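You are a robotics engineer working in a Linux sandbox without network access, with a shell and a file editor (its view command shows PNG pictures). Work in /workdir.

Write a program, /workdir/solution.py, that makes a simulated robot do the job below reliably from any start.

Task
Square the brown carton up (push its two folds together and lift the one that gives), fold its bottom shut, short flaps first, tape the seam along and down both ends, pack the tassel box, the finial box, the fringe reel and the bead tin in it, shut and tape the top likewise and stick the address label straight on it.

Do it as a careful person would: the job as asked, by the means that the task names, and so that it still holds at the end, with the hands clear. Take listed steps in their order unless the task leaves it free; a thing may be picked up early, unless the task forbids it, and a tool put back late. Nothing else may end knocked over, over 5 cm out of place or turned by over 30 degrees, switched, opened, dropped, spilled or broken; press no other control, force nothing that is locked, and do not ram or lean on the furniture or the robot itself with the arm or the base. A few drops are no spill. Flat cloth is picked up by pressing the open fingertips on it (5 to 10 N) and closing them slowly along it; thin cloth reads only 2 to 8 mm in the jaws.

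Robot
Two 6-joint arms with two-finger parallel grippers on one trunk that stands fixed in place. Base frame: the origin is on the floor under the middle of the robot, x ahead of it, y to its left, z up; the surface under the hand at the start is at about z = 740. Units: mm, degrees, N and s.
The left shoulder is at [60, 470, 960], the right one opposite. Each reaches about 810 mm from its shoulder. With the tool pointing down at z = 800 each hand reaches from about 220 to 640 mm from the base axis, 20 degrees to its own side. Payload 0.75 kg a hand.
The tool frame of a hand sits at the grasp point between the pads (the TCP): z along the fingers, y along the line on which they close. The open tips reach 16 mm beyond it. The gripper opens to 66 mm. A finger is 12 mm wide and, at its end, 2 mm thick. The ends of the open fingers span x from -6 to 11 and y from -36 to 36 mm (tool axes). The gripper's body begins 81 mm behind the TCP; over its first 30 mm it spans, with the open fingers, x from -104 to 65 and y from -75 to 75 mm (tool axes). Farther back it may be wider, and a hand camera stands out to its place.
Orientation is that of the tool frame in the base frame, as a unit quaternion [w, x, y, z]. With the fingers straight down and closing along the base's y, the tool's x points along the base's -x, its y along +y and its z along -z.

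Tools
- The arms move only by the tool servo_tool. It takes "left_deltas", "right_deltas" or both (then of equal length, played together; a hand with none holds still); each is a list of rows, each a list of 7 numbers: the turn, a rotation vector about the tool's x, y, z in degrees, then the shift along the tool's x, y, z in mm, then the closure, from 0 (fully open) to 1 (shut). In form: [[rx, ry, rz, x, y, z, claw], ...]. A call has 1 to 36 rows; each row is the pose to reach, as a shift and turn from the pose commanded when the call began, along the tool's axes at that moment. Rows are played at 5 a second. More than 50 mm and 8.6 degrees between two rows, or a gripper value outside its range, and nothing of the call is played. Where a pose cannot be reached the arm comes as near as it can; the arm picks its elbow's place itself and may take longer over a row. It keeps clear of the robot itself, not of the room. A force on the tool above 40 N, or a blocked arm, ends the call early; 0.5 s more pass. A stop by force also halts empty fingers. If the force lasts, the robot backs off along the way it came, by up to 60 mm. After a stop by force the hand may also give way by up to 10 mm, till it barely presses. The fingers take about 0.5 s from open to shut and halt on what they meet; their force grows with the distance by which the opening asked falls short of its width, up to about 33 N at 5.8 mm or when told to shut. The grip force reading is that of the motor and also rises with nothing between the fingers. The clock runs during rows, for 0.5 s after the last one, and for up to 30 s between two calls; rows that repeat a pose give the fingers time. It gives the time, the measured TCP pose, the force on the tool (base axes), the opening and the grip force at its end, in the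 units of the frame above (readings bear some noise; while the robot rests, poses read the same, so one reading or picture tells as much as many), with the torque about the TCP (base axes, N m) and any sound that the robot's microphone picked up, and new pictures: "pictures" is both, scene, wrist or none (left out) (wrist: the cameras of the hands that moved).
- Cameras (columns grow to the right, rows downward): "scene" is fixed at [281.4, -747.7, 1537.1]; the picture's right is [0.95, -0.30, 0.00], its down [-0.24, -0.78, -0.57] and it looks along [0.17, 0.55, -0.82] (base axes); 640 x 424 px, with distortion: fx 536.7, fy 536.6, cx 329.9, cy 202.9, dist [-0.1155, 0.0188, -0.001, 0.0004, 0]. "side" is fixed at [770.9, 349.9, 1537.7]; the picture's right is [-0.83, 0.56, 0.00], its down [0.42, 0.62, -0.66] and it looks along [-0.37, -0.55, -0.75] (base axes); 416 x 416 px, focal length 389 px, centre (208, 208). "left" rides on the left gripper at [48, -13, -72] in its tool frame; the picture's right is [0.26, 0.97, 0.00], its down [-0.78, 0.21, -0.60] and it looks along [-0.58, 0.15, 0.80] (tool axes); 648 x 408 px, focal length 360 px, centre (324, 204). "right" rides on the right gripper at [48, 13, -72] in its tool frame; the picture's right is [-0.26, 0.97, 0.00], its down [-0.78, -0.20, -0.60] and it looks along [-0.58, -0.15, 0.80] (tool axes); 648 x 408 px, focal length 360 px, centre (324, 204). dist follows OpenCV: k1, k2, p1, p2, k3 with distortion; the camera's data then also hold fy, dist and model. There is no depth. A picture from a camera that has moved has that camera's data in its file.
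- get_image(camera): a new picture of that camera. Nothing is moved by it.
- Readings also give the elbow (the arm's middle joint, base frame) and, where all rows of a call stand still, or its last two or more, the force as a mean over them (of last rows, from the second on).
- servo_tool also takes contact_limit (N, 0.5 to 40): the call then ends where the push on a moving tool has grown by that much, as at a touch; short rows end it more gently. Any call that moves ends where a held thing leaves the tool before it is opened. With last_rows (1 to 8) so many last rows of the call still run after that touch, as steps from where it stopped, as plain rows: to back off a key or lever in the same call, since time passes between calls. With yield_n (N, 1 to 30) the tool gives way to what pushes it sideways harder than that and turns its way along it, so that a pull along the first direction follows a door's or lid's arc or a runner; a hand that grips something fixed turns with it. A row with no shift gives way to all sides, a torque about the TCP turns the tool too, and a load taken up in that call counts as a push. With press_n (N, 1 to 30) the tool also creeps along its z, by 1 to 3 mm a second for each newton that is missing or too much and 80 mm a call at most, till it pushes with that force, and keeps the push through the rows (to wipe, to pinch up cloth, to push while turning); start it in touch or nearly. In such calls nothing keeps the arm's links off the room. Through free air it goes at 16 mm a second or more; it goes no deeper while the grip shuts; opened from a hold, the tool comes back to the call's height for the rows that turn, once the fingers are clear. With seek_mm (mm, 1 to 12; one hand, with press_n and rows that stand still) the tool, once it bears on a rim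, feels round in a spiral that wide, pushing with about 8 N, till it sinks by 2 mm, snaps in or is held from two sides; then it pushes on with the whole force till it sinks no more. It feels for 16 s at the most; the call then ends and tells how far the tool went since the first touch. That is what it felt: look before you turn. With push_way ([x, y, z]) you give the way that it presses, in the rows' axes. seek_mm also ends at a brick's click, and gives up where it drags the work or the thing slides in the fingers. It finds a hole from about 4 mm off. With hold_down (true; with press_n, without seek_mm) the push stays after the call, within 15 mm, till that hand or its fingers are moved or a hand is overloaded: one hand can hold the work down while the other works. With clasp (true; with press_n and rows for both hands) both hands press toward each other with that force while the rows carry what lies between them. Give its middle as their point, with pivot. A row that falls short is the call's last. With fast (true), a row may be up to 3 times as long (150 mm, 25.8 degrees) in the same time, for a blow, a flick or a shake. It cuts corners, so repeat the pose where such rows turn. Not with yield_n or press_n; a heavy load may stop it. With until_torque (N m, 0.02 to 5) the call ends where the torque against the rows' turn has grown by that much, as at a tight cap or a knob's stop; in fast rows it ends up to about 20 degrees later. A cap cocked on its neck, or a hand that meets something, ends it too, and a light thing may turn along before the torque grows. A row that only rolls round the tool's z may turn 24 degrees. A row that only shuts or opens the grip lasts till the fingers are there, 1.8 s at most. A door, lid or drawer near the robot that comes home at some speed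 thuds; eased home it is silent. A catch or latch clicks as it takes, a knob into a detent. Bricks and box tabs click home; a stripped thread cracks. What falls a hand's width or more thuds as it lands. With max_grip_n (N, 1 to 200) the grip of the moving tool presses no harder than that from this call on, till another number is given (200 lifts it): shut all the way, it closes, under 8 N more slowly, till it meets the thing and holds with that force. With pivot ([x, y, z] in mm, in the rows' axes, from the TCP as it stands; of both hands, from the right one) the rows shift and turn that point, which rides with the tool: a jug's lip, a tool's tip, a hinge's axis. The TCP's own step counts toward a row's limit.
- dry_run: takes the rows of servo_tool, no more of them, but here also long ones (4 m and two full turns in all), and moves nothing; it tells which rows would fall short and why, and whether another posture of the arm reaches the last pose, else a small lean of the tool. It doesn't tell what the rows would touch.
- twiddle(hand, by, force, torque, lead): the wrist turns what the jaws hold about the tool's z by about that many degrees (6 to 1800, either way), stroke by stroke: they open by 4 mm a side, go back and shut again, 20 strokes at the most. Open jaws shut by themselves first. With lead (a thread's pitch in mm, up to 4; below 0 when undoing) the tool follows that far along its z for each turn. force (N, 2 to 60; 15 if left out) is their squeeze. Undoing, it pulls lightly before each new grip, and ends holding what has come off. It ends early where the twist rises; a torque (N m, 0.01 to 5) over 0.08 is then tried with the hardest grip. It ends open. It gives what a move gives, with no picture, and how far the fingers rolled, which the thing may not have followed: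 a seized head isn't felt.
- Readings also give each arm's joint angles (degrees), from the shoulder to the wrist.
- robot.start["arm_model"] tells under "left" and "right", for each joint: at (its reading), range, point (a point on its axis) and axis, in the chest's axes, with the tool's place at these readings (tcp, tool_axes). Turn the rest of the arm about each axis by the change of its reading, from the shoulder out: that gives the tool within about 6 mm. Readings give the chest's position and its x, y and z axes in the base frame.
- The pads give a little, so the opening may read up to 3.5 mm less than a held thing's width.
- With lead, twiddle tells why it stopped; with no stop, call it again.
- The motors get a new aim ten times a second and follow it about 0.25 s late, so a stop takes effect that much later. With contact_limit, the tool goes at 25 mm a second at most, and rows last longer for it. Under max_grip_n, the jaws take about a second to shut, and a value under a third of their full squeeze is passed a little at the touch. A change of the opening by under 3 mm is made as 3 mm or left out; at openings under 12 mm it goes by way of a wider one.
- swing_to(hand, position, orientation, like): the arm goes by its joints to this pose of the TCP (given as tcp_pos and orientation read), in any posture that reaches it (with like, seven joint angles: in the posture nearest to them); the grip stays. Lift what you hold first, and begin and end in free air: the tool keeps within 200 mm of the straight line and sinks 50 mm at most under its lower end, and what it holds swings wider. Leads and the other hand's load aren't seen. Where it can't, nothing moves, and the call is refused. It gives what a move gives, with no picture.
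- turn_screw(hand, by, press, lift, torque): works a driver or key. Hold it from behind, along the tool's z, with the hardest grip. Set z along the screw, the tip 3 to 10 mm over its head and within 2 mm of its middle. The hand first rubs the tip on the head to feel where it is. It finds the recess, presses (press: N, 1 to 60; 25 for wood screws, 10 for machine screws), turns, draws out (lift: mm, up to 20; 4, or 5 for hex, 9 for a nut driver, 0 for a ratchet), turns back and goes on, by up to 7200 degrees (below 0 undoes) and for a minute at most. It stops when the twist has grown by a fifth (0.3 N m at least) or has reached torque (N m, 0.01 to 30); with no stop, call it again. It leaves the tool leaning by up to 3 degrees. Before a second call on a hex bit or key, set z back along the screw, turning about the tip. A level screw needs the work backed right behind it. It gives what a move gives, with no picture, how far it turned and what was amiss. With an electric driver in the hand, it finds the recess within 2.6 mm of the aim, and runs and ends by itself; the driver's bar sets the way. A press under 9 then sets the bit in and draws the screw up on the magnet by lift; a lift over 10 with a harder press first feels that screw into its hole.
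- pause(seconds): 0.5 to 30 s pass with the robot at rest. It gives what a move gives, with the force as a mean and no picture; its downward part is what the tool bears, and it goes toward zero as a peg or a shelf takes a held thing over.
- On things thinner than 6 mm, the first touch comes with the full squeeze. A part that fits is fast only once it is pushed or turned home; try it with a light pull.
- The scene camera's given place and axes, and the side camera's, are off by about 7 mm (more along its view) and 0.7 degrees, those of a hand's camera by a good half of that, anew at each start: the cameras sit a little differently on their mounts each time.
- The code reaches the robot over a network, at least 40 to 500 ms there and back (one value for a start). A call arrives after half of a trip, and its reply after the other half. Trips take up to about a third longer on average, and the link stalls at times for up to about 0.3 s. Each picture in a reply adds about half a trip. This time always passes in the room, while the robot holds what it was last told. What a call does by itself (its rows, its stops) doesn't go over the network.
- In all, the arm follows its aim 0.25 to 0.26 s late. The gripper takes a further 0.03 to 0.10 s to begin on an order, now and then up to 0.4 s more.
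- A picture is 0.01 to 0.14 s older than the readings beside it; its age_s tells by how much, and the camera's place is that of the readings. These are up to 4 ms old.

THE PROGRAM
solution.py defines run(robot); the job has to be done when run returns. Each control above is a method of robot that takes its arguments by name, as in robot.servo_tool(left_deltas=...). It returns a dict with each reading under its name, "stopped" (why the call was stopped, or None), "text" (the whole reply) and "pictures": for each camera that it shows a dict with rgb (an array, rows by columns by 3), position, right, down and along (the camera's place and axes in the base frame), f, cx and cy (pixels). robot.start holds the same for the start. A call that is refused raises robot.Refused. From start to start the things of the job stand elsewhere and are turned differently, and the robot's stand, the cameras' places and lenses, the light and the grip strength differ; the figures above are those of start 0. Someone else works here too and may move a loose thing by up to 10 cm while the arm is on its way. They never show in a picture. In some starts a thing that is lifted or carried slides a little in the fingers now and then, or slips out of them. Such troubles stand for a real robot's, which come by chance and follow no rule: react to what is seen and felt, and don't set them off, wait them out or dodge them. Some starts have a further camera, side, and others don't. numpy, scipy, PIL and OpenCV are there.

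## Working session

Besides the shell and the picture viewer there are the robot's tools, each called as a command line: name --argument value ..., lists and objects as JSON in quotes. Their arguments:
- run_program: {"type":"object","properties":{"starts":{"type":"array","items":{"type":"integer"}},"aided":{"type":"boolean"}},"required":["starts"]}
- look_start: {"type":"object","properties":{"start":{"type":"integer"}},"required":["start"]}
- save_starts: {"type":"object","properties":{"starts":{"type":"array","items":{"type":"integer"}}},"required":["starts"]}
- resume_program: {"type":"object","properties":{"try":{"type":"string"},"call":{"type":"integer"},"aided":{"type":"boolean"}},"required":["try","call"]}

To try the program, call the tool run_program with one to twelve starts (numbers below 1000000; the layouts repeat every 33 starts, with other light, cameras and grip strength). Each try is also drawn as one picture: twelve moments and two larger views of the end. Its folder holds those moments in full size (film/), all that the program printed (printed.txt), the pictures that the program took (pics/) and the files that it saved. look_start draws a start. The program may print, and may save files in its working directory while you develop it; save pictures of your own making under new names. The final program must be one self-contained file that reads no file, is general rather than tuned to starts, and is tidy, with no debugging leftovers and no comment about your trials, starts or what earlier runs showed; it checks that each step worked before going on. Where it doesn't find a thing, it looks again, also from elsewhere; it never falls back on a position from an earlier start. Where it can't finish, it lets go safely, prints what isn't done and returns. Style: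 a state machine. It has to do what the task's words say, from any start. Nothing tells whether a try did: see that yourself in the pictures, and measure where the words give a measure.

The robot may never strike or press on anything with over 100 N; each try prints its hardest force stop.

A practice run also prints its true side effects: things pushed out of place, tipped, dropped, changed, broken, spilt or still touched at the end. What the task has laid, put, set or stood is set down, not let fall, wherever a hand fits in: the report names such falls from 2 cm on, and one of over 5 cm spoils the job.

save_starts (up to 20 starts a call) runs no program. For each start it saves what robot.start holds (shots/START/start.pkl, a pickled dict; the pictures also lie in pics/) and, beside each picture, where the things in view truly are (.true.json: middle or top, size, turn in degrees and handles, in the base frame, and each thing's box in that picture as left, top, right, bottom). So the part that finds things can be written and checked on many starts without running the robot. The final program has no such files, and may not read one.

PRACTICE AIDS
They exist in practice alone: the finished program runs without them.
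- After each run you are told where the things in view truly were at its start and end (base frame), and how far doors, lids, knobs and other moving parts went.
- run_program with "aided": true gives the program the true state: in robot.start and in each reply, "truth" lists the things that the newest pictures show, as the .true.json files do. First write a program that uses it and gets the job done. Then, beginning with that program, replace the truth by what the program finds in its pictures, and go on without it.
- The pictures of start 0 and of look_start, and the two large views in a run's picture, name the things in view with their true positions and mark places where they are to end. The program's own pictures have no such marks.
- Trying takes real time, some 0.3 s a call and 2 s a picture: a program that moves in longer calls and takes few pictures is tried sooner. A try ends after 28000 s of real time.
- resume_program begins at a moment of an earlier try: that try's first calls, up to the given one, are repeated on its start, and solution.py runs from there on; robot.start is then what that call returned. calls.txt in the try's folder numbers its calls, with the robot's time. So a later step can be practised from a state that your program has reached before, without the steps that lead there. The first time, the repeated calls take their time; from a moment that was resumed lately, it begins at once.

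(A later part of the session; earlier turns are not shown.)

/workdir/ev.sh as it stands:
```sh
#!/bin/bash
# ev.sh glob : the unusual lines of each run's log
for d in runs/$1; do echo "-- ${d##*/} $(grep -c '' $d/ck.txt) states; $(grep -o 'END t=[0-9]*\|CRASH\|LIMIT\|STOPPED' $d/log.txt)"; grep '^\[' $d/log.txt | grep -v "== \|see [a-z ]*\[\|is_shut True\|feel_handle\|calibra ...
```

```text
truly, at the start (base frame, mm): brown carton middle [428.0, -144.0, 742.0], turned -85.0 degrees; tassel box middle [311.0, 47.0, 755.0], turned -23.0 degrees; brown carton inside top [383.0, -148.0, 828.0], turned -85.0 degrees; finial box middle [301.0, 194.0, 757.0], turned -118.0 degrees; fringe reel middle [439.0, 64.0, 759.0], turned -104.0 degrees; bead tin middle [424.0, 171.0, 757.0], turned 61.0 degrees; address label middle [544.0, 152.0, 815.0], turned -117.0 degrees; label feeder middle [567.0, 141.0, 777.0], turned -117.0 degrees; brown carton left bottom flap middle [335.0, -117.0, 749.0], turned to 0.0 degrees (shut 90.0, open 0.0); brown carton front bottom flap middle [334.0, -152.0, 742.0], turned to 0.0 degrees (shut 90.0, open 0.0); brown carton left wall middle [425.0, -109.0, 749.0], turned to 2.0 degrees (shut 90.0, open 0.0); brown carton left top flap middle [514.0, -101.0, 749.0], turned to 0.0 degrees (shut 90.0, open 0.0); brown carton back bottom flap middle [349.0, -321.0, 752.0], turned to 0.0 degrees (shut 90.0, open 0.0); brown carton front top flap middle [521.0, -136.0, 742.0], turned to 0.0 degrees (shut 90.0, open 0.0); brown carton back wall middle [442.0, -313.0, 752.0], turned to 178.0 degrees (shut 90.0, open 0.0); brown carton right bottom flap middle [356.0, -356.0, 745.0], turned to -0.0 degrees (shut 90.0, open 0.0)
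truly, at the end (base frame, mm): brown carton middle [454.0, -101.0, 792.0], turned -42.0 degrees; tassel box middle [430.0, -134.0, 762.0], turned -48.0 degrees; brown carton inside top [395.0, -165.0, 748.0], turned -42.0 degrees; finial box middle [370.0, -191.0, 763.0], turned -45.0 degrees; fringe reel middle [424.0, -130.0, 796.0], turned -152.0 degrees; bead tin middle [368.0, -193.0, 797.0], turned 65.0 degrees; address label middle [412.0, -127.0, 845.0], turned -132.0 degrees; brown carton right top flap middle [453.0, -216.0, 839.0], turned to 90.0 degrees (shut 90.0, open 0.0); brown carton back top flap middle [363.0, -195.0, 843.0], turned to 90.3 degrees (shut 90.0, open 0.0); brown carton back wall middle [334.0, -227.0, 792.0], turned to 88.5 degrees (shut 90.0, open 0.0); red tape gun middle [514.0, -567.0, 769.0], turned 1.0 degrees; brown carton right wall middle [484.0, -246.0, 792.0], turned to 91.5 degrees (shut 90.0, open 0.0); label feeder middle [567.0, 141.0, 777.0], turned -117.0 degrees; brown carton front top flap middle [425.0, -133.0, 843.0], turned to 90.3 degrees (shut 90.0, open 0.0); brown carton left top flap middle [335.0, -112.0, 838.0], turned to 91.7 degrees (shut 90.0, open 0.0); brown carton back bottom flap middle [363.0, -195.0, 742.0], turned to 90.0 degrees (shut 90.0, open 0.0)
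truly, parts that move: brown carton left bottom flap turns from 90 (shut) to 0 (open) degrees: 0 at the start, 0 to 167.6 on the way, 89.7 at the end; brown carton front bottom flap turns from 90 (shut) to 0 (open) degrees: 0 at the start, 0 to 90.3 on the way, 90 at the end; brown carton left wall turns from 90 (shut) to 0 (open) degrees: 2 at the start, 2 to 135 on the way, 91.5 at the end; brown carton left top flap turns from 90 (shut) to 0 (open) degrees: 0 at the start, 0 to 167.1 on the way, 91.7 at the end; brown carton back bottom flap turns from 90 (shut) to 0 (open) degrees: 0 at the start, 0 to 90.3 on the way, 90 at the end; brown carton front top flap turns from 90 (shut) to 0 (open) degrees: 0 at the start, 0 to 90.3 on the way, 90.3 at the end; brown carton back wall turns from 90 (shut) to 0 (open) degrees: 178 at the start, 45 to 178 on the way, 88.5 at the end; brown carton right bottom flap turns from 90 (shut) to 0 (open) degrees: -0 at the start, -0 to 159.2 on the way, 89.7 at the end

start 230: the program ran to its end; ended at 825 s after 359 calls; force stops 0; side effects: none; picture: runs/100_start230/film.png
truly, at the start (base frame, mm): brown carton middle [469.0, -81.0, 742.0], turned -73.0 degrees; tassel box middle [358.0, 126.0, 755.0], turned -145.0 degrees; brown carton inside top [426.0, -93.0, 828.0], turned -73.0 degrees; finial box middle [412.0, 263.0, 757.0], turned 36.0 degrees; fringe reel middle [462.0, 103.0, 759.0], turned 85.0 degrees; bead tin middle [556.0, 188.0, 757.0], turned -138.0 degrees; address label middle [643.0, 112.0, 815.0], turned -89.0 degrees; brown carton left bottom flap middle [373.0, -73.0, 749.0], turned to 0.0 degrees (shut 90.0, open 0.0); brown carton front bottom flap middle [379.0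, -107.0, 742.0], turned to 0.0 degrees (shut 90.0, open 0.0); brown carton left wall middle [459.0, -47.0, 749.0], turned to 2.0 degrees (shut 90.0, open 0.0); brown carton left top flap middle [545.0, -21.0, 749.0], turned to 0.0 degrees (shut 90.0, open 0.0); brown carton back bottom flap middle [427.0, -270.0, 752.0], turned to 0.0 degrees (shut 90.0, open 0.0); brown carton front top flap middle [559.0, -54.0, 742.0], turned to 0.0 degrees (shut 90.0, open 0.0); label feeder middle [669.0, 112.0, 777.0], turned -89.0 degrees; brown carton back wall middle [517.0, -244.0, 752.0], turned to 178.0 degrees (shut 90.0, open 0.0)
truly, at the end (base frame, mm): brown carton middle [453.0, -101.0, 792.0], turned -43.0 degrees; tassel box middle [416.0, -139.0, 762.0], turned 135.0 degrees; brown carton inside top [393.0, -164.0, 748.0], turned -43.0 degrees; finial box middle [366.0, -192.0, 763.0], turned -43.0 degrees; fringe reel middle [424.0, -125.0, 796.0], turned 98.0 degrees; bead tin middle [366.0, -188.0, 797.0], turned -150.0 degrees; address label middle [410.0, -128.0, 845.0], turned -133.0 degrees; brown carton right top flap middle [450.0, -216.0, 839.0], turned to 90.0 degrees (shut 90.0, open 0.0); brown carton back top flap middle [360.0, -193.0, 843.0], turned to 90.3 degrees (shut 90.0, open 0.0); red tape gun middle [490.0, -505.0, 769.0], turned -18.0 degrees; brown carton back wall middle [330.0, -224.0, 792.0], turned to 88.7 degrees (shut 90.0, open 0.0); brown carton right wall middle [480.0, -247.0, 792.0], turned to 91.3 degrees (shut 90.0, open 0.0); brown carton front top flap middle [423.0, -132.0, 843.0], turned to 90.3 degrees (shut 90.0, open 0.0); brown carton left top flap middle [334.0, -109.0, 838.0], turned to 91.5 degrees (shut 90.0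, open 0.0); brown carton back bottom flap middle [360.0, -193.0, 742.0], turned to 90.0 degrees (shut 90.0, open 0.0)
truly, parts that move: brown carton left bottom flap turns from 90 (shut) to 0 (open) degrees: 0 at the start, 0 to 168 on the way, 89.7 at the end; brown carton front bottom flap turns from 90 (shut) to 0 (open) degrees: 0 at the start, 0 to 90.3 on the way, 90 at the end; brown carton left wall turns from 90 (shut) to 0 (open) degrees: 2 at the start, 2 to 135 on the way, 91.3 at the end; brown carton left top flap turns from 90 (shut) to 0 (open) degrees: 0 at the start, 0 to 167.8 on the way, 91.5 at the end; brown carton back bottom flap turns from 90 (shut) to 0 (open) degrees: 0 at the start, 0 to 90.3 on the way, 90 at the end; brown carton front top flap turns from 90 (shut) to 0 (open) degrees: 0 at the start, 0 to 90.3 on the way, 90.3 at the end; brown carton back wall turns from 90 (shut) to 0 (open) degrees: 178 at the start, 45 to 178 on the way, 88.7 at the end; brown carton back top flap turns from 90 (shut) to 0 (open) degrees: 0 at the start, -4.6 to 90.3 on the way, 90.3 at the end

start 231: the program ran to its end; ended at 967 s after 368 calls; force stops 0; side effects: none; picture: runs/100_start231/film.png
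truly, at the start (base frame, mm): brown carton middle [435.0, -215.0, 742.0], turned -90.0 degrees; tassel box middle [320.0, -10.0, 755.0], turned -2.0 degrees; brown carton inside top [390.0, -215.0, 828.0], turned -90.0 degrees; finial box middle [403.0, 46.0, 757.0], turned 93.0 degrees; fringe reel middle [416.0, -36.0, 759.0], turned -8.0 degrees; bead tin middle [416.0, 168.0, 757.0], turned 120.0 degrees; address label middle [540.0, 30.0, 815.0], turned -90.0 degrees; brown carton back wall middle [435.0, -385.0, 752.0], turned to 178.0 degrees (shut 90.0, open 0.0); brown carton right wall middle [435.0, -420.0, 745.0], turned to 2.0 degrees (shut 90.0, open 0.0); brown carton back top flap middle [529.0, -385.0, 752.0], turned to 0.0 degrees (shut 90.0, open 0.0); brown carton back bottom flap middle [341.0, -385.0, 752.0], turned to 0.0 degrees (shut 90.0, open 0.0); brown carton right top flap middle [525.0, -420.0, 745.0], turned to -0.0 degrees (shut 90.0, open 0.0); brown carton right bottom flap middle [345.0, -420.0, 745.0], turned to -0.0 degrees (shut 90.0, open 0.0); brown carton front top flap middle [529.0, -215.0, 742.0], turned to 0.0 degrees (shut 90.0, open 0.0); brown carton left wall middle [435.0, -180.0, 749.0], turned to 2.0 degrees (shut 90.0, open 0.0); brown carton front bottom flap middle [341.0, -215.0, 742.0], turned to 0.0 degrees (shut 90.0, open 0.0)
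truly, at the end (base frame, mm): brown carton middle [453.0, -99.0, 792.0], turned -43.0 degrees; tassel box middle [418.0, -136.0, 762.0], turned -46.0 degrees; brown carton inside top [393.0, -162.0, 748.0], turned -43.0 degrees; finial box middle [365.0, -189.0, 763.0], turned 135.0 degrees; fringe reel middle [426.0, -126.0, 796.0], turned 3.0 degrees; bead tin middle [366.0, -189.0, 797.0], turned 122.0 degrees; address label middle [412.0, -125.0, 845.0], turned -133.0 degrees; brown carton right top flap middle [449.0, -213.0, 839.0], turned to 90.1 degrees (shut 90.0, open 0.0); brown carton back top flap middle [360.0, -190.0, 843.0], turned to 90.3 degrees (shut 90.0, open 0.0); brown carton back wall middle [330.0, -222.0, 792.0], turned to 88.5 degrees (shut 90.0, open 0.0); brown carton right wall middle [480.0, -244.0, 792.0], turned to 91.5 degrees (shut 90.0, open 0.0); red tape gun middle [460.0, -636.0, 769.0], turned 5.0 degrees; brown carton front top flap middle [423.0, -130.0, 843.0], turned to 90.3 degrees (shut 90.0, open 0.0); brown carton right bottom flap middle [449.0, -213.0, 745.0], turned to 89.7 degrees (shut 90.0, open 0.0); brown carton left top flap middle [333.0, -107.0, 838.0], turned to 92.1 degrees (shut 90.0, open 0.0); brown carton back bottom flap middle [360.0, -190.0, 742.0], turned to 90.0 degrees (shut 90.0, open 0.0)
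truly, parts that move: brown carton back wall turns from 90 (shut) to 0 (open) degrees: 178 at the start, 45 to 178 on the way, 88.5 at the end; brown carton right wall turns from 90 (shut) to 0 (open) degrees: 2 at the start, 2 to 135 on the way, 91.5 at the end; brown carton back top flap turns from 90 (shut) to 0 (open) degrees: 0 at the start, -4.4 to 90.4 on the way, 90.3 at the end; brown carton back bottom flap turns from 90 (shut) to 0 (open) degrees: 0 at the start, 0 to 90.3 on the way, 90 at the end; brown carton right top flap turns from 90 (shut) to 0 (open) degrees: -0 at the start, -0 to 158.2 on the way, 90.1 at the end; brown carton right bottom flap turns from 90 (shut) to 0 (open) degrees: -0 at the start, -0 to 158.8 on the way, 89.7 at the end; brown carton front top flap turns from 90 (shut) to 0 (open) degrees: 0 at the start, 0 to 90.3 on the way, 90.3 at the end; brown carton left wall turns from 90 (shut) to 0 (open) degrees: 2 at the start, 2 to 135 on the way, 91.5 at the end
```

```bash
cd /workdir; for d in runs/100_*; do echo -n "$d: "; grep -i 'job is done\|not done' $d/log.txt; done; ./ev.sh '100_*' | grep -v "see carton NOT FOUND" | cut -c1-200; awk -F'[][]' '$2>=195' runs/100_start227/log.txt | cut -c1-200
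```

```text
runs/100_start220: [388] The job is done.
runs/100_start221: [350] The job is done.
runs/100_start222: [352] The job is done.
runs/100_start223: [365] The job is done.
runs/100_start224: [326] The job is done.
runs/100_start225: [340] The job is done.
runs/100_start226: [344] The job is done.
runs/100_start227: [268] Not done: the job from the step 'pack' at the carton's top on (cannot pack the finial box).
runs/100_start228: [423] The job is done.
runs/100_start229: [338] The job is done.
runs/100_start230: [354] The job is done.
runs/100_start231: [363] The job is done.
-- 100_start220 37 states; END t=894
[52]    ! ['pick'] ['stopped in row 3 (left hand): the held thing left the tool; the commanded pose is now the measured one']
[52] make_room: the left hand has lost what it held
-- 100_start221 36 states; END t=936
-- 100_start222 36 states; END t=909
-- 100_start223 35 states; END t=917
-- 100_start224 30 states; END t=895
-- 100_start225 35 states; END t=796
-- 100_start226 33 states; END t=896
-- 100_start227 31 states; END t=679
[231]    ! ['pick'] ['stopped in row 5 (left hand): the force on the tool passed its limit at 40 N (the readings are from after the stop); the commanded pose is now the m
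[231] pack: stopped in row 5 (left hand): the force on the tool passed its limit at 40 N (the readings are from after the stop); the commanded pose is now the measured on
[239]    ! ['pick'] ['stopped in row 5 (left hand): the force on the tool passed its limit at 40 N (the readings are from after the stop); the commanded pose is now the m
[239] pack: stopped in row 5 (left hand): the force on the tool passed its limit at 40 N (the readings are from after the stop); the commanded pose is now the measured on
[247]    ! ['pick'] ['stopped in row 5 (left hand): the force on the tool passed its limit at 40 N (the readings are from after the stop); the commanded pose is now the m
[247] pack: stopped in row 5 (left hand): the force on the tool passed its limit at 40 N (the readings are from after the stop); the commanded pose is now the measured on
[255]    ! ['pick'] ['stopped in row 5 (left hand): the force on the tool passed its limit at 40 N (the readings are from after the stop); the commanded pose is now the m
[255] pack: stopped in row 5 (left hand): the force on the tool passed its limit at 40 N (the readings are from after the stop); the commanded pose is now the measured on
[263]    ! ['pick'] ['stopped in row 5 (left hand): the force on the tool passed its limit at 40 N (the readings are from after the stop); the commanded pose is now the m
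[263] pack: stopped in row 5 (left hand): the force on the tool passed its limit at 40 N (the readings are from after the stop); the commanded pose is now the measured on
[268] Not done: the job from the step 'pack' at the carton's top on (cannot pack the finial box).
-- 100_start228 42 states; END t=986
[26]    see fringe reel NOT FOUND off None  cpu0.5 
[331]     tape_seam False
[343]     tape_share 0.7241379310344828
-- 100_start229 30 states; END t=855
-- 100_start230 36 states; END t=825
-- 100_start231 37 states; END t=966
[198]    see carton [ 387.5 -161.6  100.7   87.4   87.    90.    88.6   89.9] off None  cpu0.1 ? None
[202] == turn_over bottom t=541
[205]    see carton [ 385.9 -161.   100.9   91.8   -0.1   -2.7    3.    -0. ] off None  cpu0.2 ? None
[205]    see carton [ 385.9 -161.   100.9   91.8   -0.1   -2.6    3.     0. ] off None  cpu0.1 ? None
[205]     tape_share 1.0
[205]    see carton NOT FOUND off None  cpu0.8 ? None
[205]    see carton [ 387.  -162.4  101.1   91.8   89.2   90.    91.    90. ] off None  cpu0.1 ? None
[205]     tape_share 0.10344827586206896
[205]    see carton [ 385.9 -161.   100.9   91.9   -0.1   -2.6    3.1   -0. ] off None  cpu0.1 ? None
[205] == pack top t=547
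[210]    see carton [357.  -69.9 123.5  92.4  -0.2   0.    2.6   1.4] off None  cpu0.1 ? None
[212]    see tassel box [354.3 284.2 -30. ] off None  cpu0.0 
[221] == pack top t=596
[224]    see carton [356.9 -69.9 123.3  92.4  -0.2   0.    2.7   1.2] off None  cpu0.1 ? None
[226]    see finial box [320.  240.2  42.2] off None  cpu0.6 
[228]    see finial box [318.5 253.5  41.9] off None  cpu0.0 
[230]    see finial box [318.9 253.5  42.2] off None  cpu0.0 
[231]    ! ['pick'] ['stopped in row 5 (left hand): the force on the tool passed its limit at 40 N (the readings are from after the stop); the commanded pose is now the mea']
[231] pack: stopped in row 5 (left hand): the force on the tool passed its limit at 40 N (the readings are from after the stop); the commanded pose is now the measured one
[236] == pack top t=621
[238]    see finial box [318.4 253.3  42. ] off None  cpu0.0 
[239]    ! ['pick'] ['stopped in row 5 (left hand): the force on the tool passed its limit at 40 N (the readings are from after the stop); the commanded pose is now the mea']
[239] pack: stopped in row 5 (left hand): the force on the tool passed its limit at 40 N (the readings are from after the stop); the commanded pose is now the measured one
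[244] == pack top t=633
[246]    see finial box [318.6 253.3  42.1] off None  cpu0.0 
[247]    ! ['pick'] ['stopped in row 5 (left hand): the force on the tool passed its limit at 40 N (the readings are from after the stop); the commanded pose is now the mea']
[247] pack: stopped in row 5 (left hand): the force on the tool passed its limit at 40 N (the readings are from after the stop); the commanded pose is now the measured one
[252] == pack top t=646
[254]    see finial box [318.4 253.2  42.1] off None  cpu0.0 
[255]    ! ['pick'] ['stopped in row 5 (left hand): the force on the tool passed its limit at 40 N (the readings are from after the stop); the commanded pose is now the mea']
[255] pack: stopped in row 5 (left hand): the force on the tool passed its limit at 40 N (the readings are from after the stop); the commanded pose is now the measured one
[260] == pack top t=658
[262]    see finial box [318.5 253.2  42.1] off None  cpu0.0 
[263]    ! ['pick'] ['stopped in row 5 (left hand): the force on the tool passed its limit at 40 N (the readings are from after the stop); the commanded pose is now the mea']
[263] pack: stopped in row 5 (left hand): the force on the tool passed its limit at 40 N (the readings are from after the stop); the commanded pose is now the measured one
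[268] == pack top t=670
[268] Not done: the job from the step 'pack' at the carton's top on (cannot pack the finial box).
[273] END t=679 ? None
```

View /workdir/runs/100_start227/film.png

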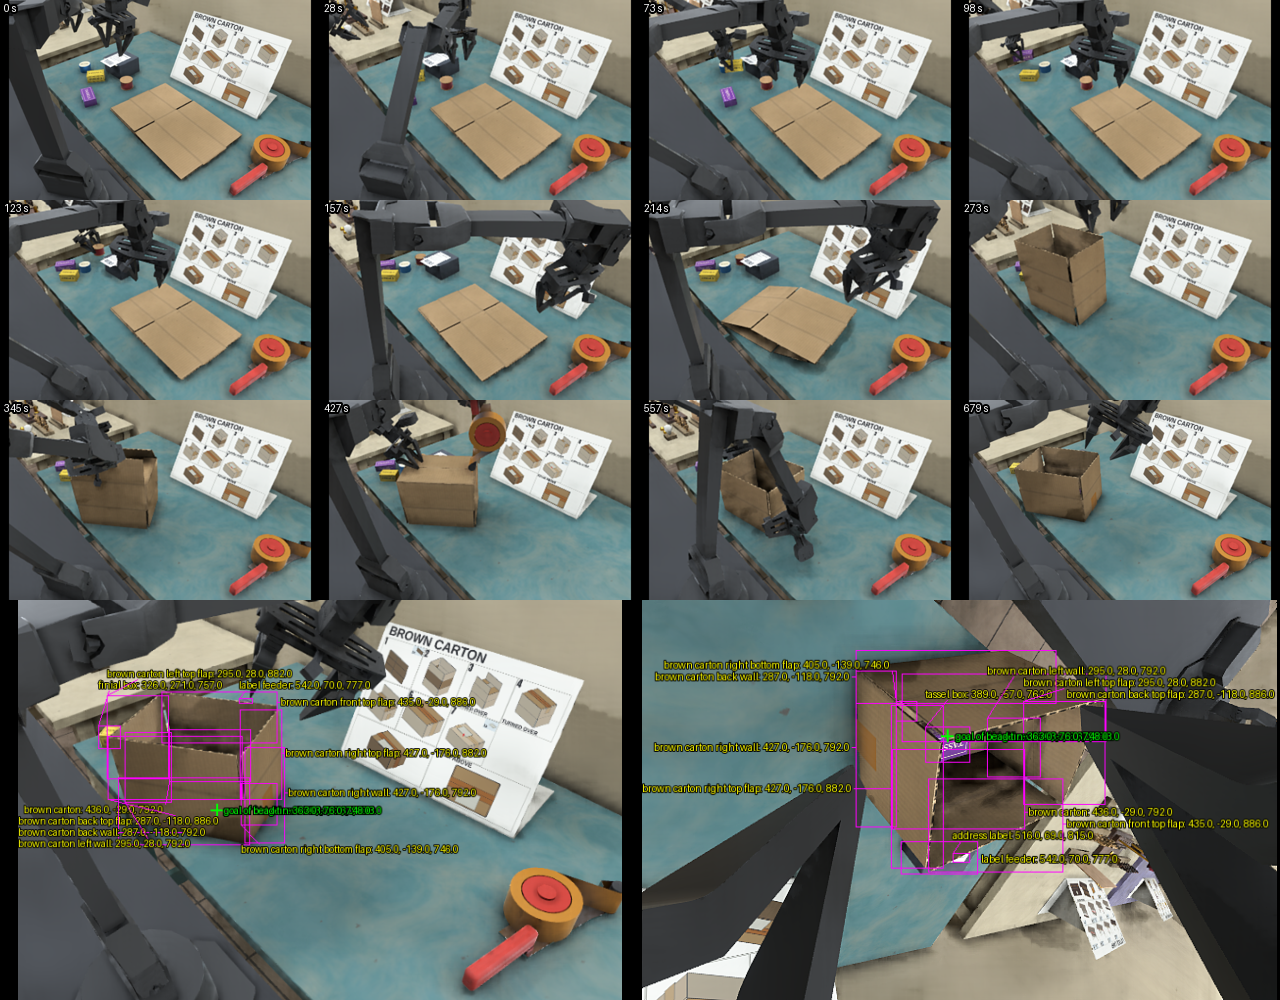

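```bash
cd /workdir && grep "finial" runs/100_start227/log.txt | cut -c1-150; cat src/35_things.py; cat src/39_scene.py; cat dev/ck.py
```

```text
[23]    calibrated cpu17 {'carton': None, 'label': None, 'tape gun': None, 'tassel box': None, 'fringe reel': None, 'finial box': None, 'bead tin': No
[26]    see finial box [415.   97.4 148.8] off None  cpu0.0 
[61]    see finial box [329.5 182.8 -44.9] off None  cpu0.0 
[73]    see finial box [329.3 182.9 -45.2] off None  cpu0.0 
[83]    see finial box [328.2 182.9 -45.5] off None  cpu0.0 
[226]    see finial box [320.  240.2  42.2] off None  cpu0.6 
[228]    see finial box [318.5 253.5  41.9] off None  cpu0.0 
[230]    see finial box [318.9 253.5  42.2] off None  cpu0.0 
[238]    see finial box [318.4 253.3  42. ] off None  cpu0.0 
[246]    see finial box [318.6 253.3  42.1] off None  cpu0.0 
[254]    see finial box [318.4 253.2  42.1] off None  cpu0.0 
[262]    see finial box [318.5 253.2  42.1] off None  cpu0.0 
[268] Not done: the job from the step 'pack' at the carton's top on (cannot pack the finial box).
# ---------------------------------------------------------------- the things of the job
# The carton's frame: origin amid the walls, x to the left wall, y to the back wall, z to the top.
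# Any other thing's frame: origin amid its foot, x along its length, z up.

LENGTH, WIDTH, CARD, FLAP, SLOT = 240.0, 170.0, 3.5, 85.0, 3.0  # inside measures; the card's thickness
LONG_HINGE, SHORT_HINGE = 51.0, 47.0  # from the walls' middle
STANDING = {"bottom": 876.0, "top": 792.5}  # the height of the walls' middle with that end up
FLAT = 2.0  # degrees between the walls of the flat carton
FLAT_LENGTH = LENGTH + WIDTH
GOODS = {"tassel box": (90, 48, 30), "finial box": (75, 45, 35), "fringe reel": (54, 54, 38), "bead tin": (54, 54, 34)}
LABEL = (114.5, 76.5, 75.0)  # the third is its height on the feeder; its x runs from the free end onto the feeder


def carton_parts(carton, wall=90.0, top=(0, 0, 0, 0), bottom=(0, 0, 0, 0)):
    """Walls and flaps, going round from the front over the left; a flap's angle is 0 in line with its wall."""
    parts = []
    for i, way in enumerate((0, 180 - wall, 180, -wall)):
        length, depth, hinge = (WIDTH, LENGTH, SHORT_HINGE) if i % 2 else (LENGTH, WIDTH, LONG_HINGE)
        inward = heading((180 - wall, 180, -wall, 0)[i])
        side = carton @ Pose(-depth / 2 * inward, rot_z(way)) @ Pose((0, -CARD / 2, 0))
        parts.append(side(block((0, 0, 0), (length, CARD, 2 * hinge))))
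        for sign, angle in ((1, top[i]), (-1, bottom[i])):
            flap = side @ Pose((0, 0, sign * hinge), rot_x(-sign * angle))
            parts.append(flap(block((0, 0, sign * FLAP / 2), (length - 2 * SLOT, CARD, FLAP))))
    return parts


def pose_of(stance):
    """A stance is x, y, z, yaw and the roll about the carton's length."""
    return Pose(stance[:3], rot_z(stance[3]) @ rot_x(stance[4]))


def stance_of(up, x, y, yaw, wall=90.0):
    """That of the carton with an end up, or its side: then x, y is the middle of the wall that it lies on."""
    if up in STANDING:
        return vec(x, y, STANDING[up], yaw, 180 * (up == "bottom"))
    c, s = cos_sin(wall)
    return vec(*on_table(x, y, yaw)((-c * WIDTH / 2, 0, CARD + s * WIDTH / 2)), yaw, 90)


def lying_look(wall, spread, bottom=0):
    def shape(x, y, yaw, wall):
        return carton_parts(pose_of(stance_of("side", x, y, yaw, wall)), wall, bottom=[bottom] * 4)

    c, s = cos_sin(wall)
    marks = [block((-c * WIDTH / 2, -bottom / 2, 5), (LENGTH + c * WIDTH, 268 - bottom, 10 + s * WIDTH))]
    return Look(shape, marks, "tan", range(45, 136, 3), [(wall, spread)], up="side")


def standing_look(end, short, far, near, wall=90):
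    """The carton with that end up, and its short flaps and each long one there at about these angles."""
    def shape(x, y, yaw, wall, *flaps):
        return carton_parts(Pose((x, y, STANDING[end]), rot_z(yaw)), wall, flaps, [90 * (end == "top")] * 4)

    marks = [block((0, 0, STANDING[end] - TABLE), (LENGTH, WIDTH, 1))]
    angles = [(wall, 6), (far, 6), (short, 4), (near, 6), (short, 4)]
    return Look(shape, marks, "tan", range(70, 161, 6), angles, up=end)


def sheet_look(height):
    """The label alone, level at a height."""
    sheet = LABEL_SHEET + (height - TABLE) * UP
    return Look(rigid(sheet), [sheet], "white", range(0, 180, 5), ground="not white")


def good_look(name, tint, tipped=False):
    """If it is tipped, a box lies on its long side and a round good with its axis along x."""
    length, width, height = GOODS[name]
    box = length > width
    size = ((length, height, width) if box else (height, width, length)) if tipped else GOODS[name]
    part = (block if box else drum)((0, 0, 0), GOODS[name]) @ (rot_x if box else rot_y)(90 * tipped) + size[2] / 2 * UP
    if tint == "white":
        part = drum((0, 0, height), (length - 3, width - 3, 0.1))
    return Look(rigid(part), [part], tint, range(0, 180, 180 if size[0] == size[1] else 10), size=size)


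GUN_HANDLE = np.vstack([block((-91.3, -17, 29), size) for size in ((122.5, 22, 26), (122.5, 16, 32))])
GUN_PARTS = (drum((35.5, 10.5, 29), (108, 108, 49)), GUN_HANDLE, drum((140.5, -49.5, 29), (23.5, 23.5, 52)),
             block((-10, -4, 2), (76, 62, 4)), block((102, -22, 27), (70, 56, 54)))
LABEL_SHEET = block((0, 0, 0), (*LABEL[:2], 0.1))
FEEDER_PARTS = (LABEL_SHEET + LABEL[2] * UP, block((26, 0, LABEL[2] / 2), (118, 120, LABEL[2] - 1)))
GOOD_LOOKS = {name: [good_look(name, top), good_look(name, side, tipped=True)]
              for name, top, side in (("tassel box", "purple", "purple"), ("fringe reel", "tan", "red"),
                                      ("finial box", "pale", "pale"), ("bead tin", "white", "blue"))}
GOOD_LOOKS["bead tin"].append(good_look("bead tin", "blue"))  # with its lid down
LOOKS = {"carton": lying_look(FLAT, 0.3),
         "label": Look(rigid(*FEEDER_PARTS), FEEDER_PARTS[:1], "white", range(-85, 91, 5), ground="not white", loose=1),
         "tape gun": Look(rigid(*GUN_PARTS), [drum((35.5, 10.5, 29), (72, 72, 50)), GUN_HANDLE],
                          "red", range(-90, 91, 5), loose=2),
         **{name: looks[0] for name, looks in GOOD_LOOKS.items()}}
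class Scene:
    """The things as they were last seen; the robot keeps clear of them."""

    def __init__(self, robot):
        self.robot, self.things = robot, {}

    def __getitem__(self, name):
        return self.things[name]

    def note(self, name, thing):
        self.things[name] = thing
        self.robot.things[name] = Solid(thing.place, *map(thing.place.inverse(), thing.parts()))

    def forget(self, name):
        self.things.pop(name, None)
        self.robot.things.pop(name, None)

    def others(self, name):
        return [thing for other, thing in self.things.items() if other != name]

    def see(self, name, shots, looks=None):
        """Seeks a thing in these pictures, first where and as it should be; tells whether it is there."""
        known = self.things.get(name)
        expected, usual = (known.values[:3], known.look) if known else (None, LOOKS[name])
        thing = locate(shots, looks or [usual], self.others(name), expected)
        if not thing and name in GOODS:
            thing = locate(shots, [look for look in GOOD_LOOKS[name] if look is not usual], self.others(name), expected)
        if thing:
            self.note(name, thing)
        return thing is not None

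    def search(self, name, looks=None):
        """Looks down on where a thing was last seen, then on one spot after another; gives the pictures."""
        hands = HANDS[::-1] if name == "tape gun" else HANDS
        spots = [(hand, spot) for hand in hands for spot in LOOKOUTS[hand]]
        if name in self.things:
            spots.insert(0, (hands[0], self[name].values[:2]))
        for hand, spot in spots:
            arm = self.robot.arms[hand]
            if not arm.busy:
                shots = look_from(self.robot, **{hand: overview(self.robot, arm, spot)})
                if self.see(name, shots, looks):
                    return shots
        raise Trouble(f"the {name} is nowhere to be seen")

    def confirm(self, names):
        """Looks whether these things still lie where they were seen, and seeks those that do not."""
        robot, shots = self.robot, []
        for name in names:
            if name in self.things and not any(shot.shows(self[name].place.p) for shot in shots):
                stand_by(robot, robot.right)
                shots += look_from(robot, left=overview(robot, robot.left, self[name].place.p))
            if not (shots and self.see(name, shots)):
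                self.search(name)

    def approach(self, name, go_near):
        """Gives a thing's place once a last look shows it where `go_near`, which gives the hand it used, has gone.

        If that look cannot make it out, two looks from afar will do.
        """
        if name not in self.things:
            self.search(name)
        looks = 0
        for _ in range(6):
            before = self[name]
            sure = self.see(name, [snap(self.robot, go_near(before.place))]) or looks > 1
            if not sure:
                self.search(name)
            *shift, turned = self[name].values[:3] - before.values[:3]
            still = np.hypot(*shift) < 10 and abs(wrap(turned, 180)) < 10 and self[name].look is before.look
            if sure and still:
                return self[name].place
            looks = (looks + 1) * still
        raise Trouble(f"the {name} does not keep still")
# offline: load a checkpointed job
exec(open('/workdir/dev/off.py').read())
class _U(pickle.Unpickler):
    def persistent_load(s,k):
        if k[0]=='look':
            l=look_of(k[1]); l.key=k[1]; return l
        return None if k[0] in('spy','none') else globals()[k[1]]
def job_at(run,n): return _U(open(f'/workdir/runs/{run}/ck{n}.pkl','rb')).load()[0]
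```

```bash
cd /workdir && cat src/30_seeing.py; python3 pic.py 100_start227 226 228 230 238
```

```text
# ---------------------------------------------------------------- seeing
# A thing is a set of convex parts. It is first spotted by its colour; then its outline is fitted to the pictures.

FINGERS_IN_VIEW = (((0, 78), (212, 78), (240, 115), (232, 155), (105, 408), (0, 408)),
                   ((408, 185), (425, 146), (458, 143), (648, 232), (648, 408), (428, 408)))  # open; left camera
FINGER_TINT = vec(0.97, 1, 1)
TINTS = {"table": ((110, 205), (0.06, 0.52), 0.08),  # hue, saturation, least value
         "tan": ((17, 47), (0.2, 0.6), 0.25), "yellow": ((45, 75), (0.15, 1), 0.2), "red": ((335, 14), (0.25, 1), 0.2),
         "purple": ((235, 320), (0.12, 1), 0.12), "blue": ((195, 235), (0.45, 1), 0.12)}
ERROR_SPREAD = vec(1.5, 0.6, 0.6, 3, 1.2, 1.5, 5, 5, 3, 3, 3, 3, 0.3, 0.3, 0.3)
CELL = 2.5  # of the map of the table
MAP = np.stack(np.meshgrid(np.arange(130, 830, CELL), np.arange(-880, 520, CELL), 0.0), -1)[:, :, 0]


def covered(size, parts, margin=0):
    """The mask that convex sets of pixels cover."""
    mask = np.zeros(size, np.uint8)
    for pixels in parts:
        cv2.fillConvexPoly(mask, cv2.convexHull(np.round(np.clip(pixels, -9e3, 9e3) * 8).astype(np.int32)), 1, shift=3)
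    return cv2.dilate(mask, np.ones((2 * margin + 1,) * 2, np.uint8)) > 0


def sample(image, pixels, order=0, outside=0):
    return map_coordinates(image, [pixels[..., 1], pixels[..., 0]], order=order, cval=outside)


class Shot:
    """A picture of a hand's camera."""

    def __init__(self, arm, picture, other_balls):
        self.arm, self.joints = arm, arm.read
        axes = np.column_stack([picture[name] for name in ("right", "down", "along")])
        self.mount = arm.forward(arm.read).inverse() @ Pose(picture["position"], axes)
        self.focal, self.centre = picture["f"], vec(picture["cx"], picture["cy"]) - 0.5
        self.raw = cv2.GaussianBlur(np.float32(picture["rgb"]) / 255, (0, 0), 0.7)
        self.size = self.raw.shape[:2]
        fingers = covered(self.size, [vec(*corners) for corners in FINGERS_IN_VIEW])[:, ::-arm.side]
        other_arm = self.cover([block(middle, [1.8 * radius] * 3) for middle, radius in zip(*other_balls)], 6)
        self.free = ~fingers & ~other_arm
        arm.greys.append(np.median(self.raw[fingers], axis=0) + 1e-3)

    @cached_property
    def rgb(self):
        """The picture without the camera's colour cast, which shows in the grey fingers."""
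        cast = np.median([grey / grey.mean() for grey in self.arm.greys], axis=0)
        return np.minimum(self.raw * np.float32(FINGER_TINT / cast), 1)

    @cached_property
    def hsv(self):
        return cv2.cvtColor(self.rgb, cv2.COLOR_RGB2HSV)

    def camera(self):
        errors = self.arm.errors
        return self.arm.true_pose(self.joints) @ Pose(self.mount.p + errors[9:12], turn(errors[12:]) @ self.mount.R)

    def depth(self, points):
        return self.camera().inverse()(points)[..., 2]

    def project(self, points, camera=None):
        local = (camera or self.camera()).inverse()(points)
        return self.focal * local[..., :2] / np.maximum(local[..., 2:], 20) + self.centre

    def cover(self, parts, margin=0):
        camera = self.camera()
        ahead = [part for part in parts if camera.inverse()(part)[:, 2].max() > 30]
        return covered(self.size, [self.project(part, camera) for part in ahead], margin)

    def shows(self, point):
        return self.depth(point) > 30 and sample(self.free, self.project(block(point, (90, 90, 0)))).all()

    def colours(self, pixels):
        return np.stack([sample(self.rgb[..., channel], pixels, 1) for channel in range(3)], -1)

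    def tinted(self, tint):
        hue, saturation, value = np.moveaxis(self.hsv, 2, 0)
        if tint == "white":
            table = np.median(np.append(value[self.tinted("table")], 0.6))
            return (value > 0.45 + 0.55 * table) & (saturation < 0.25)
        if tint == "not white":
            return ~self.tinted("white")
        if tint == "pale":  # glare bleaches yellow
            return self.tinted("white") | self.tinted("yellow")
        (low, high), (weakest, strongest), darkest = TINTS[tint]
        of_hue = (hue - low) % 360 <= (high - low) % 360
        return of_hue & (saturation >= weakest) & (saturation <= strongest) & (value >= darkest)

    def beside(self, things):
        """Where the picture is free of the robot and of these things."""
        return self.free & ~self.cover([part for thing in things for part in thing.parts()], 3)


class Look:
    """How a kind of thing shows.

    Its shape gives convex parts for x, y, yaw and `more` values, each a usual value and its spread; the last `loose`
    parts are too rough to be fitted. It is spotted by marks of a tint on a ground, at one of its yaws.
    `up` tells which side of it is up.
    """

    def __init__(self, shape, marks, tint, yaws, more=(), ground="table", loose=0, up=None, size=None):
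        self.shape, self.marks, self.tint, self.yaws, self.size = shape, marks, tint, yaws, size
        self.more, self.ground, self.loose, self.up = np.reshape(more, (-1, 2)), ground, loose, up


class Thing:
    """A thing of some look at some place."""

    def __init__(self, look, x, y, yaw):
        self.look = look
        self.guess = vec(x, y, yaw, *look.more[:, 0])
        self.spread = vec(100, 100, 30 if len(look.yaws) > 1 else 0.01, *look.more[:, 1])
        self.values = self.guess.copy()

    def parts(self):
        return self.look.shape(*self.values)

    @property
    def place(self):
        return on_table(*self.values[:3])


def on_table(x, y, yaw):
    return Pose((x, y, TABLE), rot_z(yaw))


def rigid(*parts):
    """The shape of a thing whose parts are given round the middle of its foot."""
    return lambda x, y, yaw: [on_table(x, y, yaw)(part) for part in parts]


def tint_maps(shots, height, tints, others):
    """For the map's cells at a height: whether any picture shows them, and the share in which they have each tint."""
    counts, *votes = np.zeros((1 + len(tints), *MAP.shape[:2]), np.float32)
    for shot in shots:
        pixels = shot.project(MAP + height * UP)
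        seen = sample(shot.beside(others), pixels) & (shot.depth(MAP + height * UP) > 30)
        counts += seen
        for tint, vote in zip(tints, votes):
            vote += seen & sample(shot.tinted(tint), pixels)
    return [np.minimum(counts, 1), *(vote / np.maximum(counts, 1) for vote in votes)]


def spot(shots, look, others=(), count=3):
    """The things of a look where its marks fit the pictures best, each with a score of up to 1."""
    def mean(image, mask):
        return cv2.filter2D(image, -1, mask / mask.sum(), borderType=cv2.BORDER_CONSTANT)

    height = TABLE + np.mean([mark[:, 2].max() for mark in look.marks])
    seen, own, ground = tint_maps(shots, height, (look.tint, look.ground), others)
    half = int(max(np.linalg.norm(mark[:, :2], axis=1).max() for mark in look.marks) / CELL) + 9
    scores = []
    for yaw in look.yaws:
        outline = [(mark @ rot_z(yaw).T)[:, :2] / CELL + half for mark in look.marks]
        inside, near, far = (covered((2 * half + 1,) * 2, outline, margin) for margin in (0, 2, 7))
        scores.append(mean(own, inside) * mean(ground - own, far & ~near) / np.maximum(mean(seen, far & ~near), 0.5))
    best, found = np.max(scores, axis=0), []
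    for _ in range(count):
        _, score, _, (column, row) = cv2.minMaxLoc(best)
        yaw = look.yaws[np.argmax([image[row, column] for image in scores])]
        found.append((score, Thing(look, *MAP[row, column, :2], yaw)))
        cv2.circle(best, (column, row), 14, 0, -1)
    return found


class Sighting:
    """Where a picture shows the outline of a thing, sought within a reach in pixels of where it should be."""

    def __init__(self, shot, thing, reach, others=()):
        self.shot, self.thing = shot, thing
        parts = thing.parts()
        corners = np.vstack(parts)
        pixels, depths = shot.project(corners), shot.depth(corners)
        self.slack = max(2, 1.5 * shot.focal / max(depths.mean(), 100))  # the pixels by which a good fit may miss
        ends, shares, first = [np.zeros((0, 2), int)], [np.zeros(0)], 0
        for part in parts[:len(parts) - thing.look.loose]:
            hull = first + cv2.convexHull(np.float32(pixels[first:first + len(part)]), returnPoints=False).ravel()
            first += len(part)
            for a, b in zip(hull, np.roll(hull, -1)):
                length = np.linalg.norm(pixels[b] - pixels[a])
                if min(depths[[a, b]]) > 50 and length > 3:
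                    count = max(int(length / 8), 1)
                    ends.append(np.tile((a, b), (count, 1)))
                    shares.append((np.arange(count) + 0.5) / count)
        self.ends, self.shares = np.vstack(ends), np.concatenate(shares)
        along = pixels[self.ends[:, 1]] - pixels[self.ends[:, 0]]
        self.normals = along[:, ::-1] * (1, -1) / np.linalg.norm(along, axis=1, keepdims=True)
        self.found = shot.project(self.points(corners))
        free, own = shot.beside(others), shot.cover(parts[:1] if thing.look.tint == "white" else parts)
        self.keep(np.all([sample(free & ~own, self.found + step * self.normals) for step in (2.5, 5)], axis=0))
        self.search(reach, free)

    def keep(self, which):
        self.ends, self.shares, self.normals, self.found = (
            field[which] for field in (self.ends, self.shares, self.normals, self.found))

    def search(self, reach, free):
        """Moves each point to the nearest step from the thing to its ground, and there to the colour between them.

        A point at an edge before some other background neither counts for the thing nor against it.
        """
        shot = self.shot
        ground = shot.tinted("not white" if self.thing.look.tint == "white" else self.thing.look.ground)
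        steps = np.arange(-reach - 3, reach + 4)
        lines = self.found[:, None] + (steps[:, None] + 0.5) * self.normals[:, None]
        outside, inside = (sliding_window_view(sample(mask & free, lines), 7, axis=1) for mask in (ground, ~ground))
        edges = inside[..., :3].all(2) & outside[..., 3:].all(2)
        nearest = np.argmin(np.abs(steps[3:-3]) + 1e3 * ~edges, axis=1)
        within, beyond = (shot.colours(self.found + step * self.normals) for step in (-3, 3))
        plain = np.linalg.norm(within - beyond, axis=1) < 0.12 * np.linalg.norm(within, axis=1)
        self.sought = np.sum(edges.any(1) | plain | outside[:, reach].any(1))
        self.found = self.found + steps[3:-3][nearest, None] * self.normals
        self.keep(edges.any(1))
        fine = np.arange(-3, 3.1, 0.5)
        for _ in range(2):
            lines = self.found[:, None] + fine[:, None] * self.normals[:, None]
            colours = shot.colours(lines)
            step = colours[:, 0] - colours[:, -1]
            share = ((colours - colours[:, -1:]) * step[:, None]).sum(2) / ((step ** 2).sum(1, keepdims=True) + 1e-6)
            self.found = self.found + (np.clip(share, 0, 1).sum(1, keepdims=True) - len(fine) / 2) / 2 * self.normals

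    def points(self, corners):
        shares = self.shares[:, None]
        return (1 - shares) * corners[self.ends[:, 0]] + shares * corners[self.ends[:, 1]]

    def misses(self, camera=None, corners=None):
        """By how many pixels the thing's outline lies outside what the picture shows."""
        points = self.points(np.vstack(self.thing.parts()) if corners is None else corners)
        return ((self.shot.project(points, camera) - self.found) * self.normals).sum(1)


def nudged(values, compute):
    """What is computed with each of the values made a hundredth greater in turn."""
    results = []
    for i in range(len(values)):
        values[i] += 0.01
        results.append(compute())
        values[i] -= 0.01
    return results


def adjust(sightings, scale, arms=()):
    """Moves the things, and the errors of these arms, till the outlines fit; misses beyond the scale count little."""
    sightings = [sighting for sighting in sightings if len(sighting.found)]
    unknowns = {arm: (arm.errors, np.zeros(len(ERROR_SPREAD)), ERROR_SPREAD) for arm in arms}
    unknowns.update({s.thing: (s.thing.values, s.thing.guess, s.thing.spread) for s in sightings})
    if not sightings:
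        return
    bounds = np.cumsum([0, *(len(values) for values, _, _ in unknowns.values())])
    columns = {owner: np.arange(low, high) for owner, low, high in zip(unknowns, bounds, bounds[1:])}
    for _ in range(3):
        values, guess, spread = (np.concatenate(field) for field in zip(*unknowns.values()))
        matrix, slope = np.diag(spread ** -2.0), (values - guess) / spread ** 2
        shapes = {thing: [np.vstack(parts) for parts in (thing.parts(), *nudged(thing.values, thing.parts))]
                  for thing in {s.thing for s in sightings}}
        cameras = {shot: [shot.camera(), *(nudged(shot.arm.errors, shot.camera) if shot.arm in arms else ())]
                   for shot in {s.shot for s in sightings}}
        for s in sightings:
            (camera, *other_cameras), (corners, *other_corners) = cameras[s.shot], shapes[s.thing]
            misses = s.misses(camera, corners)
            changes = 100 * (np.array([*(s.misses(camera, other) for other in other_corners),
                                       *(s.misses(other, corners) for other in other_cameras)]) - misses)
            which = np.r_[columns[s.thing], columns.get(s.shot.arm, np.zeros(0, int))]
            weighted = changes / (1 + (misses / scale) ** 2) / max(scale, 1.5) ** 2
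            matrix[np.ix_(which, which)] += weighted @ changes.T
            slope[which] += weighted @ misses
        step = np.linalg.solve(matrix, slope)
        for owner, (values, _, _) in unknowns.items():
            values -= step[columns[owner]]


def fit(shots, things, reaches=(24, 12, 6, 4), arms=(), others=()):
    """Fits things to pictures, coarse to fine; gives the last sightings."""
    for reach in reaches:
        sightings = [Sighting(shot, thing, reach, [other for other in (*things, *others) if other is not thing])
                     for shot in shots for thing in things]
        adjust(sightings, reach / 4, arms)
    return sightings


def agreement(sightings):
    """The number of outline points that lie where the pictures show an edge, and their share."""
    near = sum(int((np.abs(sighting.misses()) < sighting.slack).sum()) for sighting in sightings)
    return near, near / max(sum(sighting.sought for sighting in sightings), 1)


def locate(shots, looks, others=(), expected=None):
    """The thing of one of these looks that the pictures show, or None; it is first sought where it is expected.

    The standing carton may fit a little worse, since the flaps that it stands on give way.
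    """
    def worth(thing):
        near, share = agreement(fit(shots, [thing], (30, 15, 8, 4), others=others))
        return share * min(near / 20, 1) * (abs(thing.values[2] - thing.guess[2]) < 40)

    hoped = [] if expected is None else [Thing(look, *expected) for look in looks]
    rated = [(worth(thing), thing) for thing in hoped]
    if not any(fitting > 0.6 for fitting, _ in rated):
        spotted = [(worth(thing), score, thing) for look in looks for score, thing in spot(shots, look, others)
                   if score > 0.12]
        bent = [(fitting, thing) for fitting, thing in rated if fitting > 0.52 and thing.look.up in STANDING]
        rated = [(fitting * score, thing) for fitting, score, thing in spotted if fitting > 0.55] or bent
    return max(rated, key=lambda pair: pair[0], default=(0, None))[1]


def view(arm, eye, target, roll=0.0):
    """The hand's pose that has its camera at the eye, with the target between and above the fingertips."""
    along, right = unit((-0.58, -0.15 * arm.side, 0.8)), unit((-0.26 * arm.side, 0.97, 0))
    mount = Pose((48, 13 * arm.side, -72), axes_zy(along, np.cross(along, right)))
    sight = vec(*target) - vec(*eye)
    outward = heading(azimuth(vec(*target) - arm.shoulder) + roll)
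    return Pose(eye, axes_zy(sight, outward + UP)) @ Pose((0, 0, 0), rot_x(-10)) @ mount.inverse()
```

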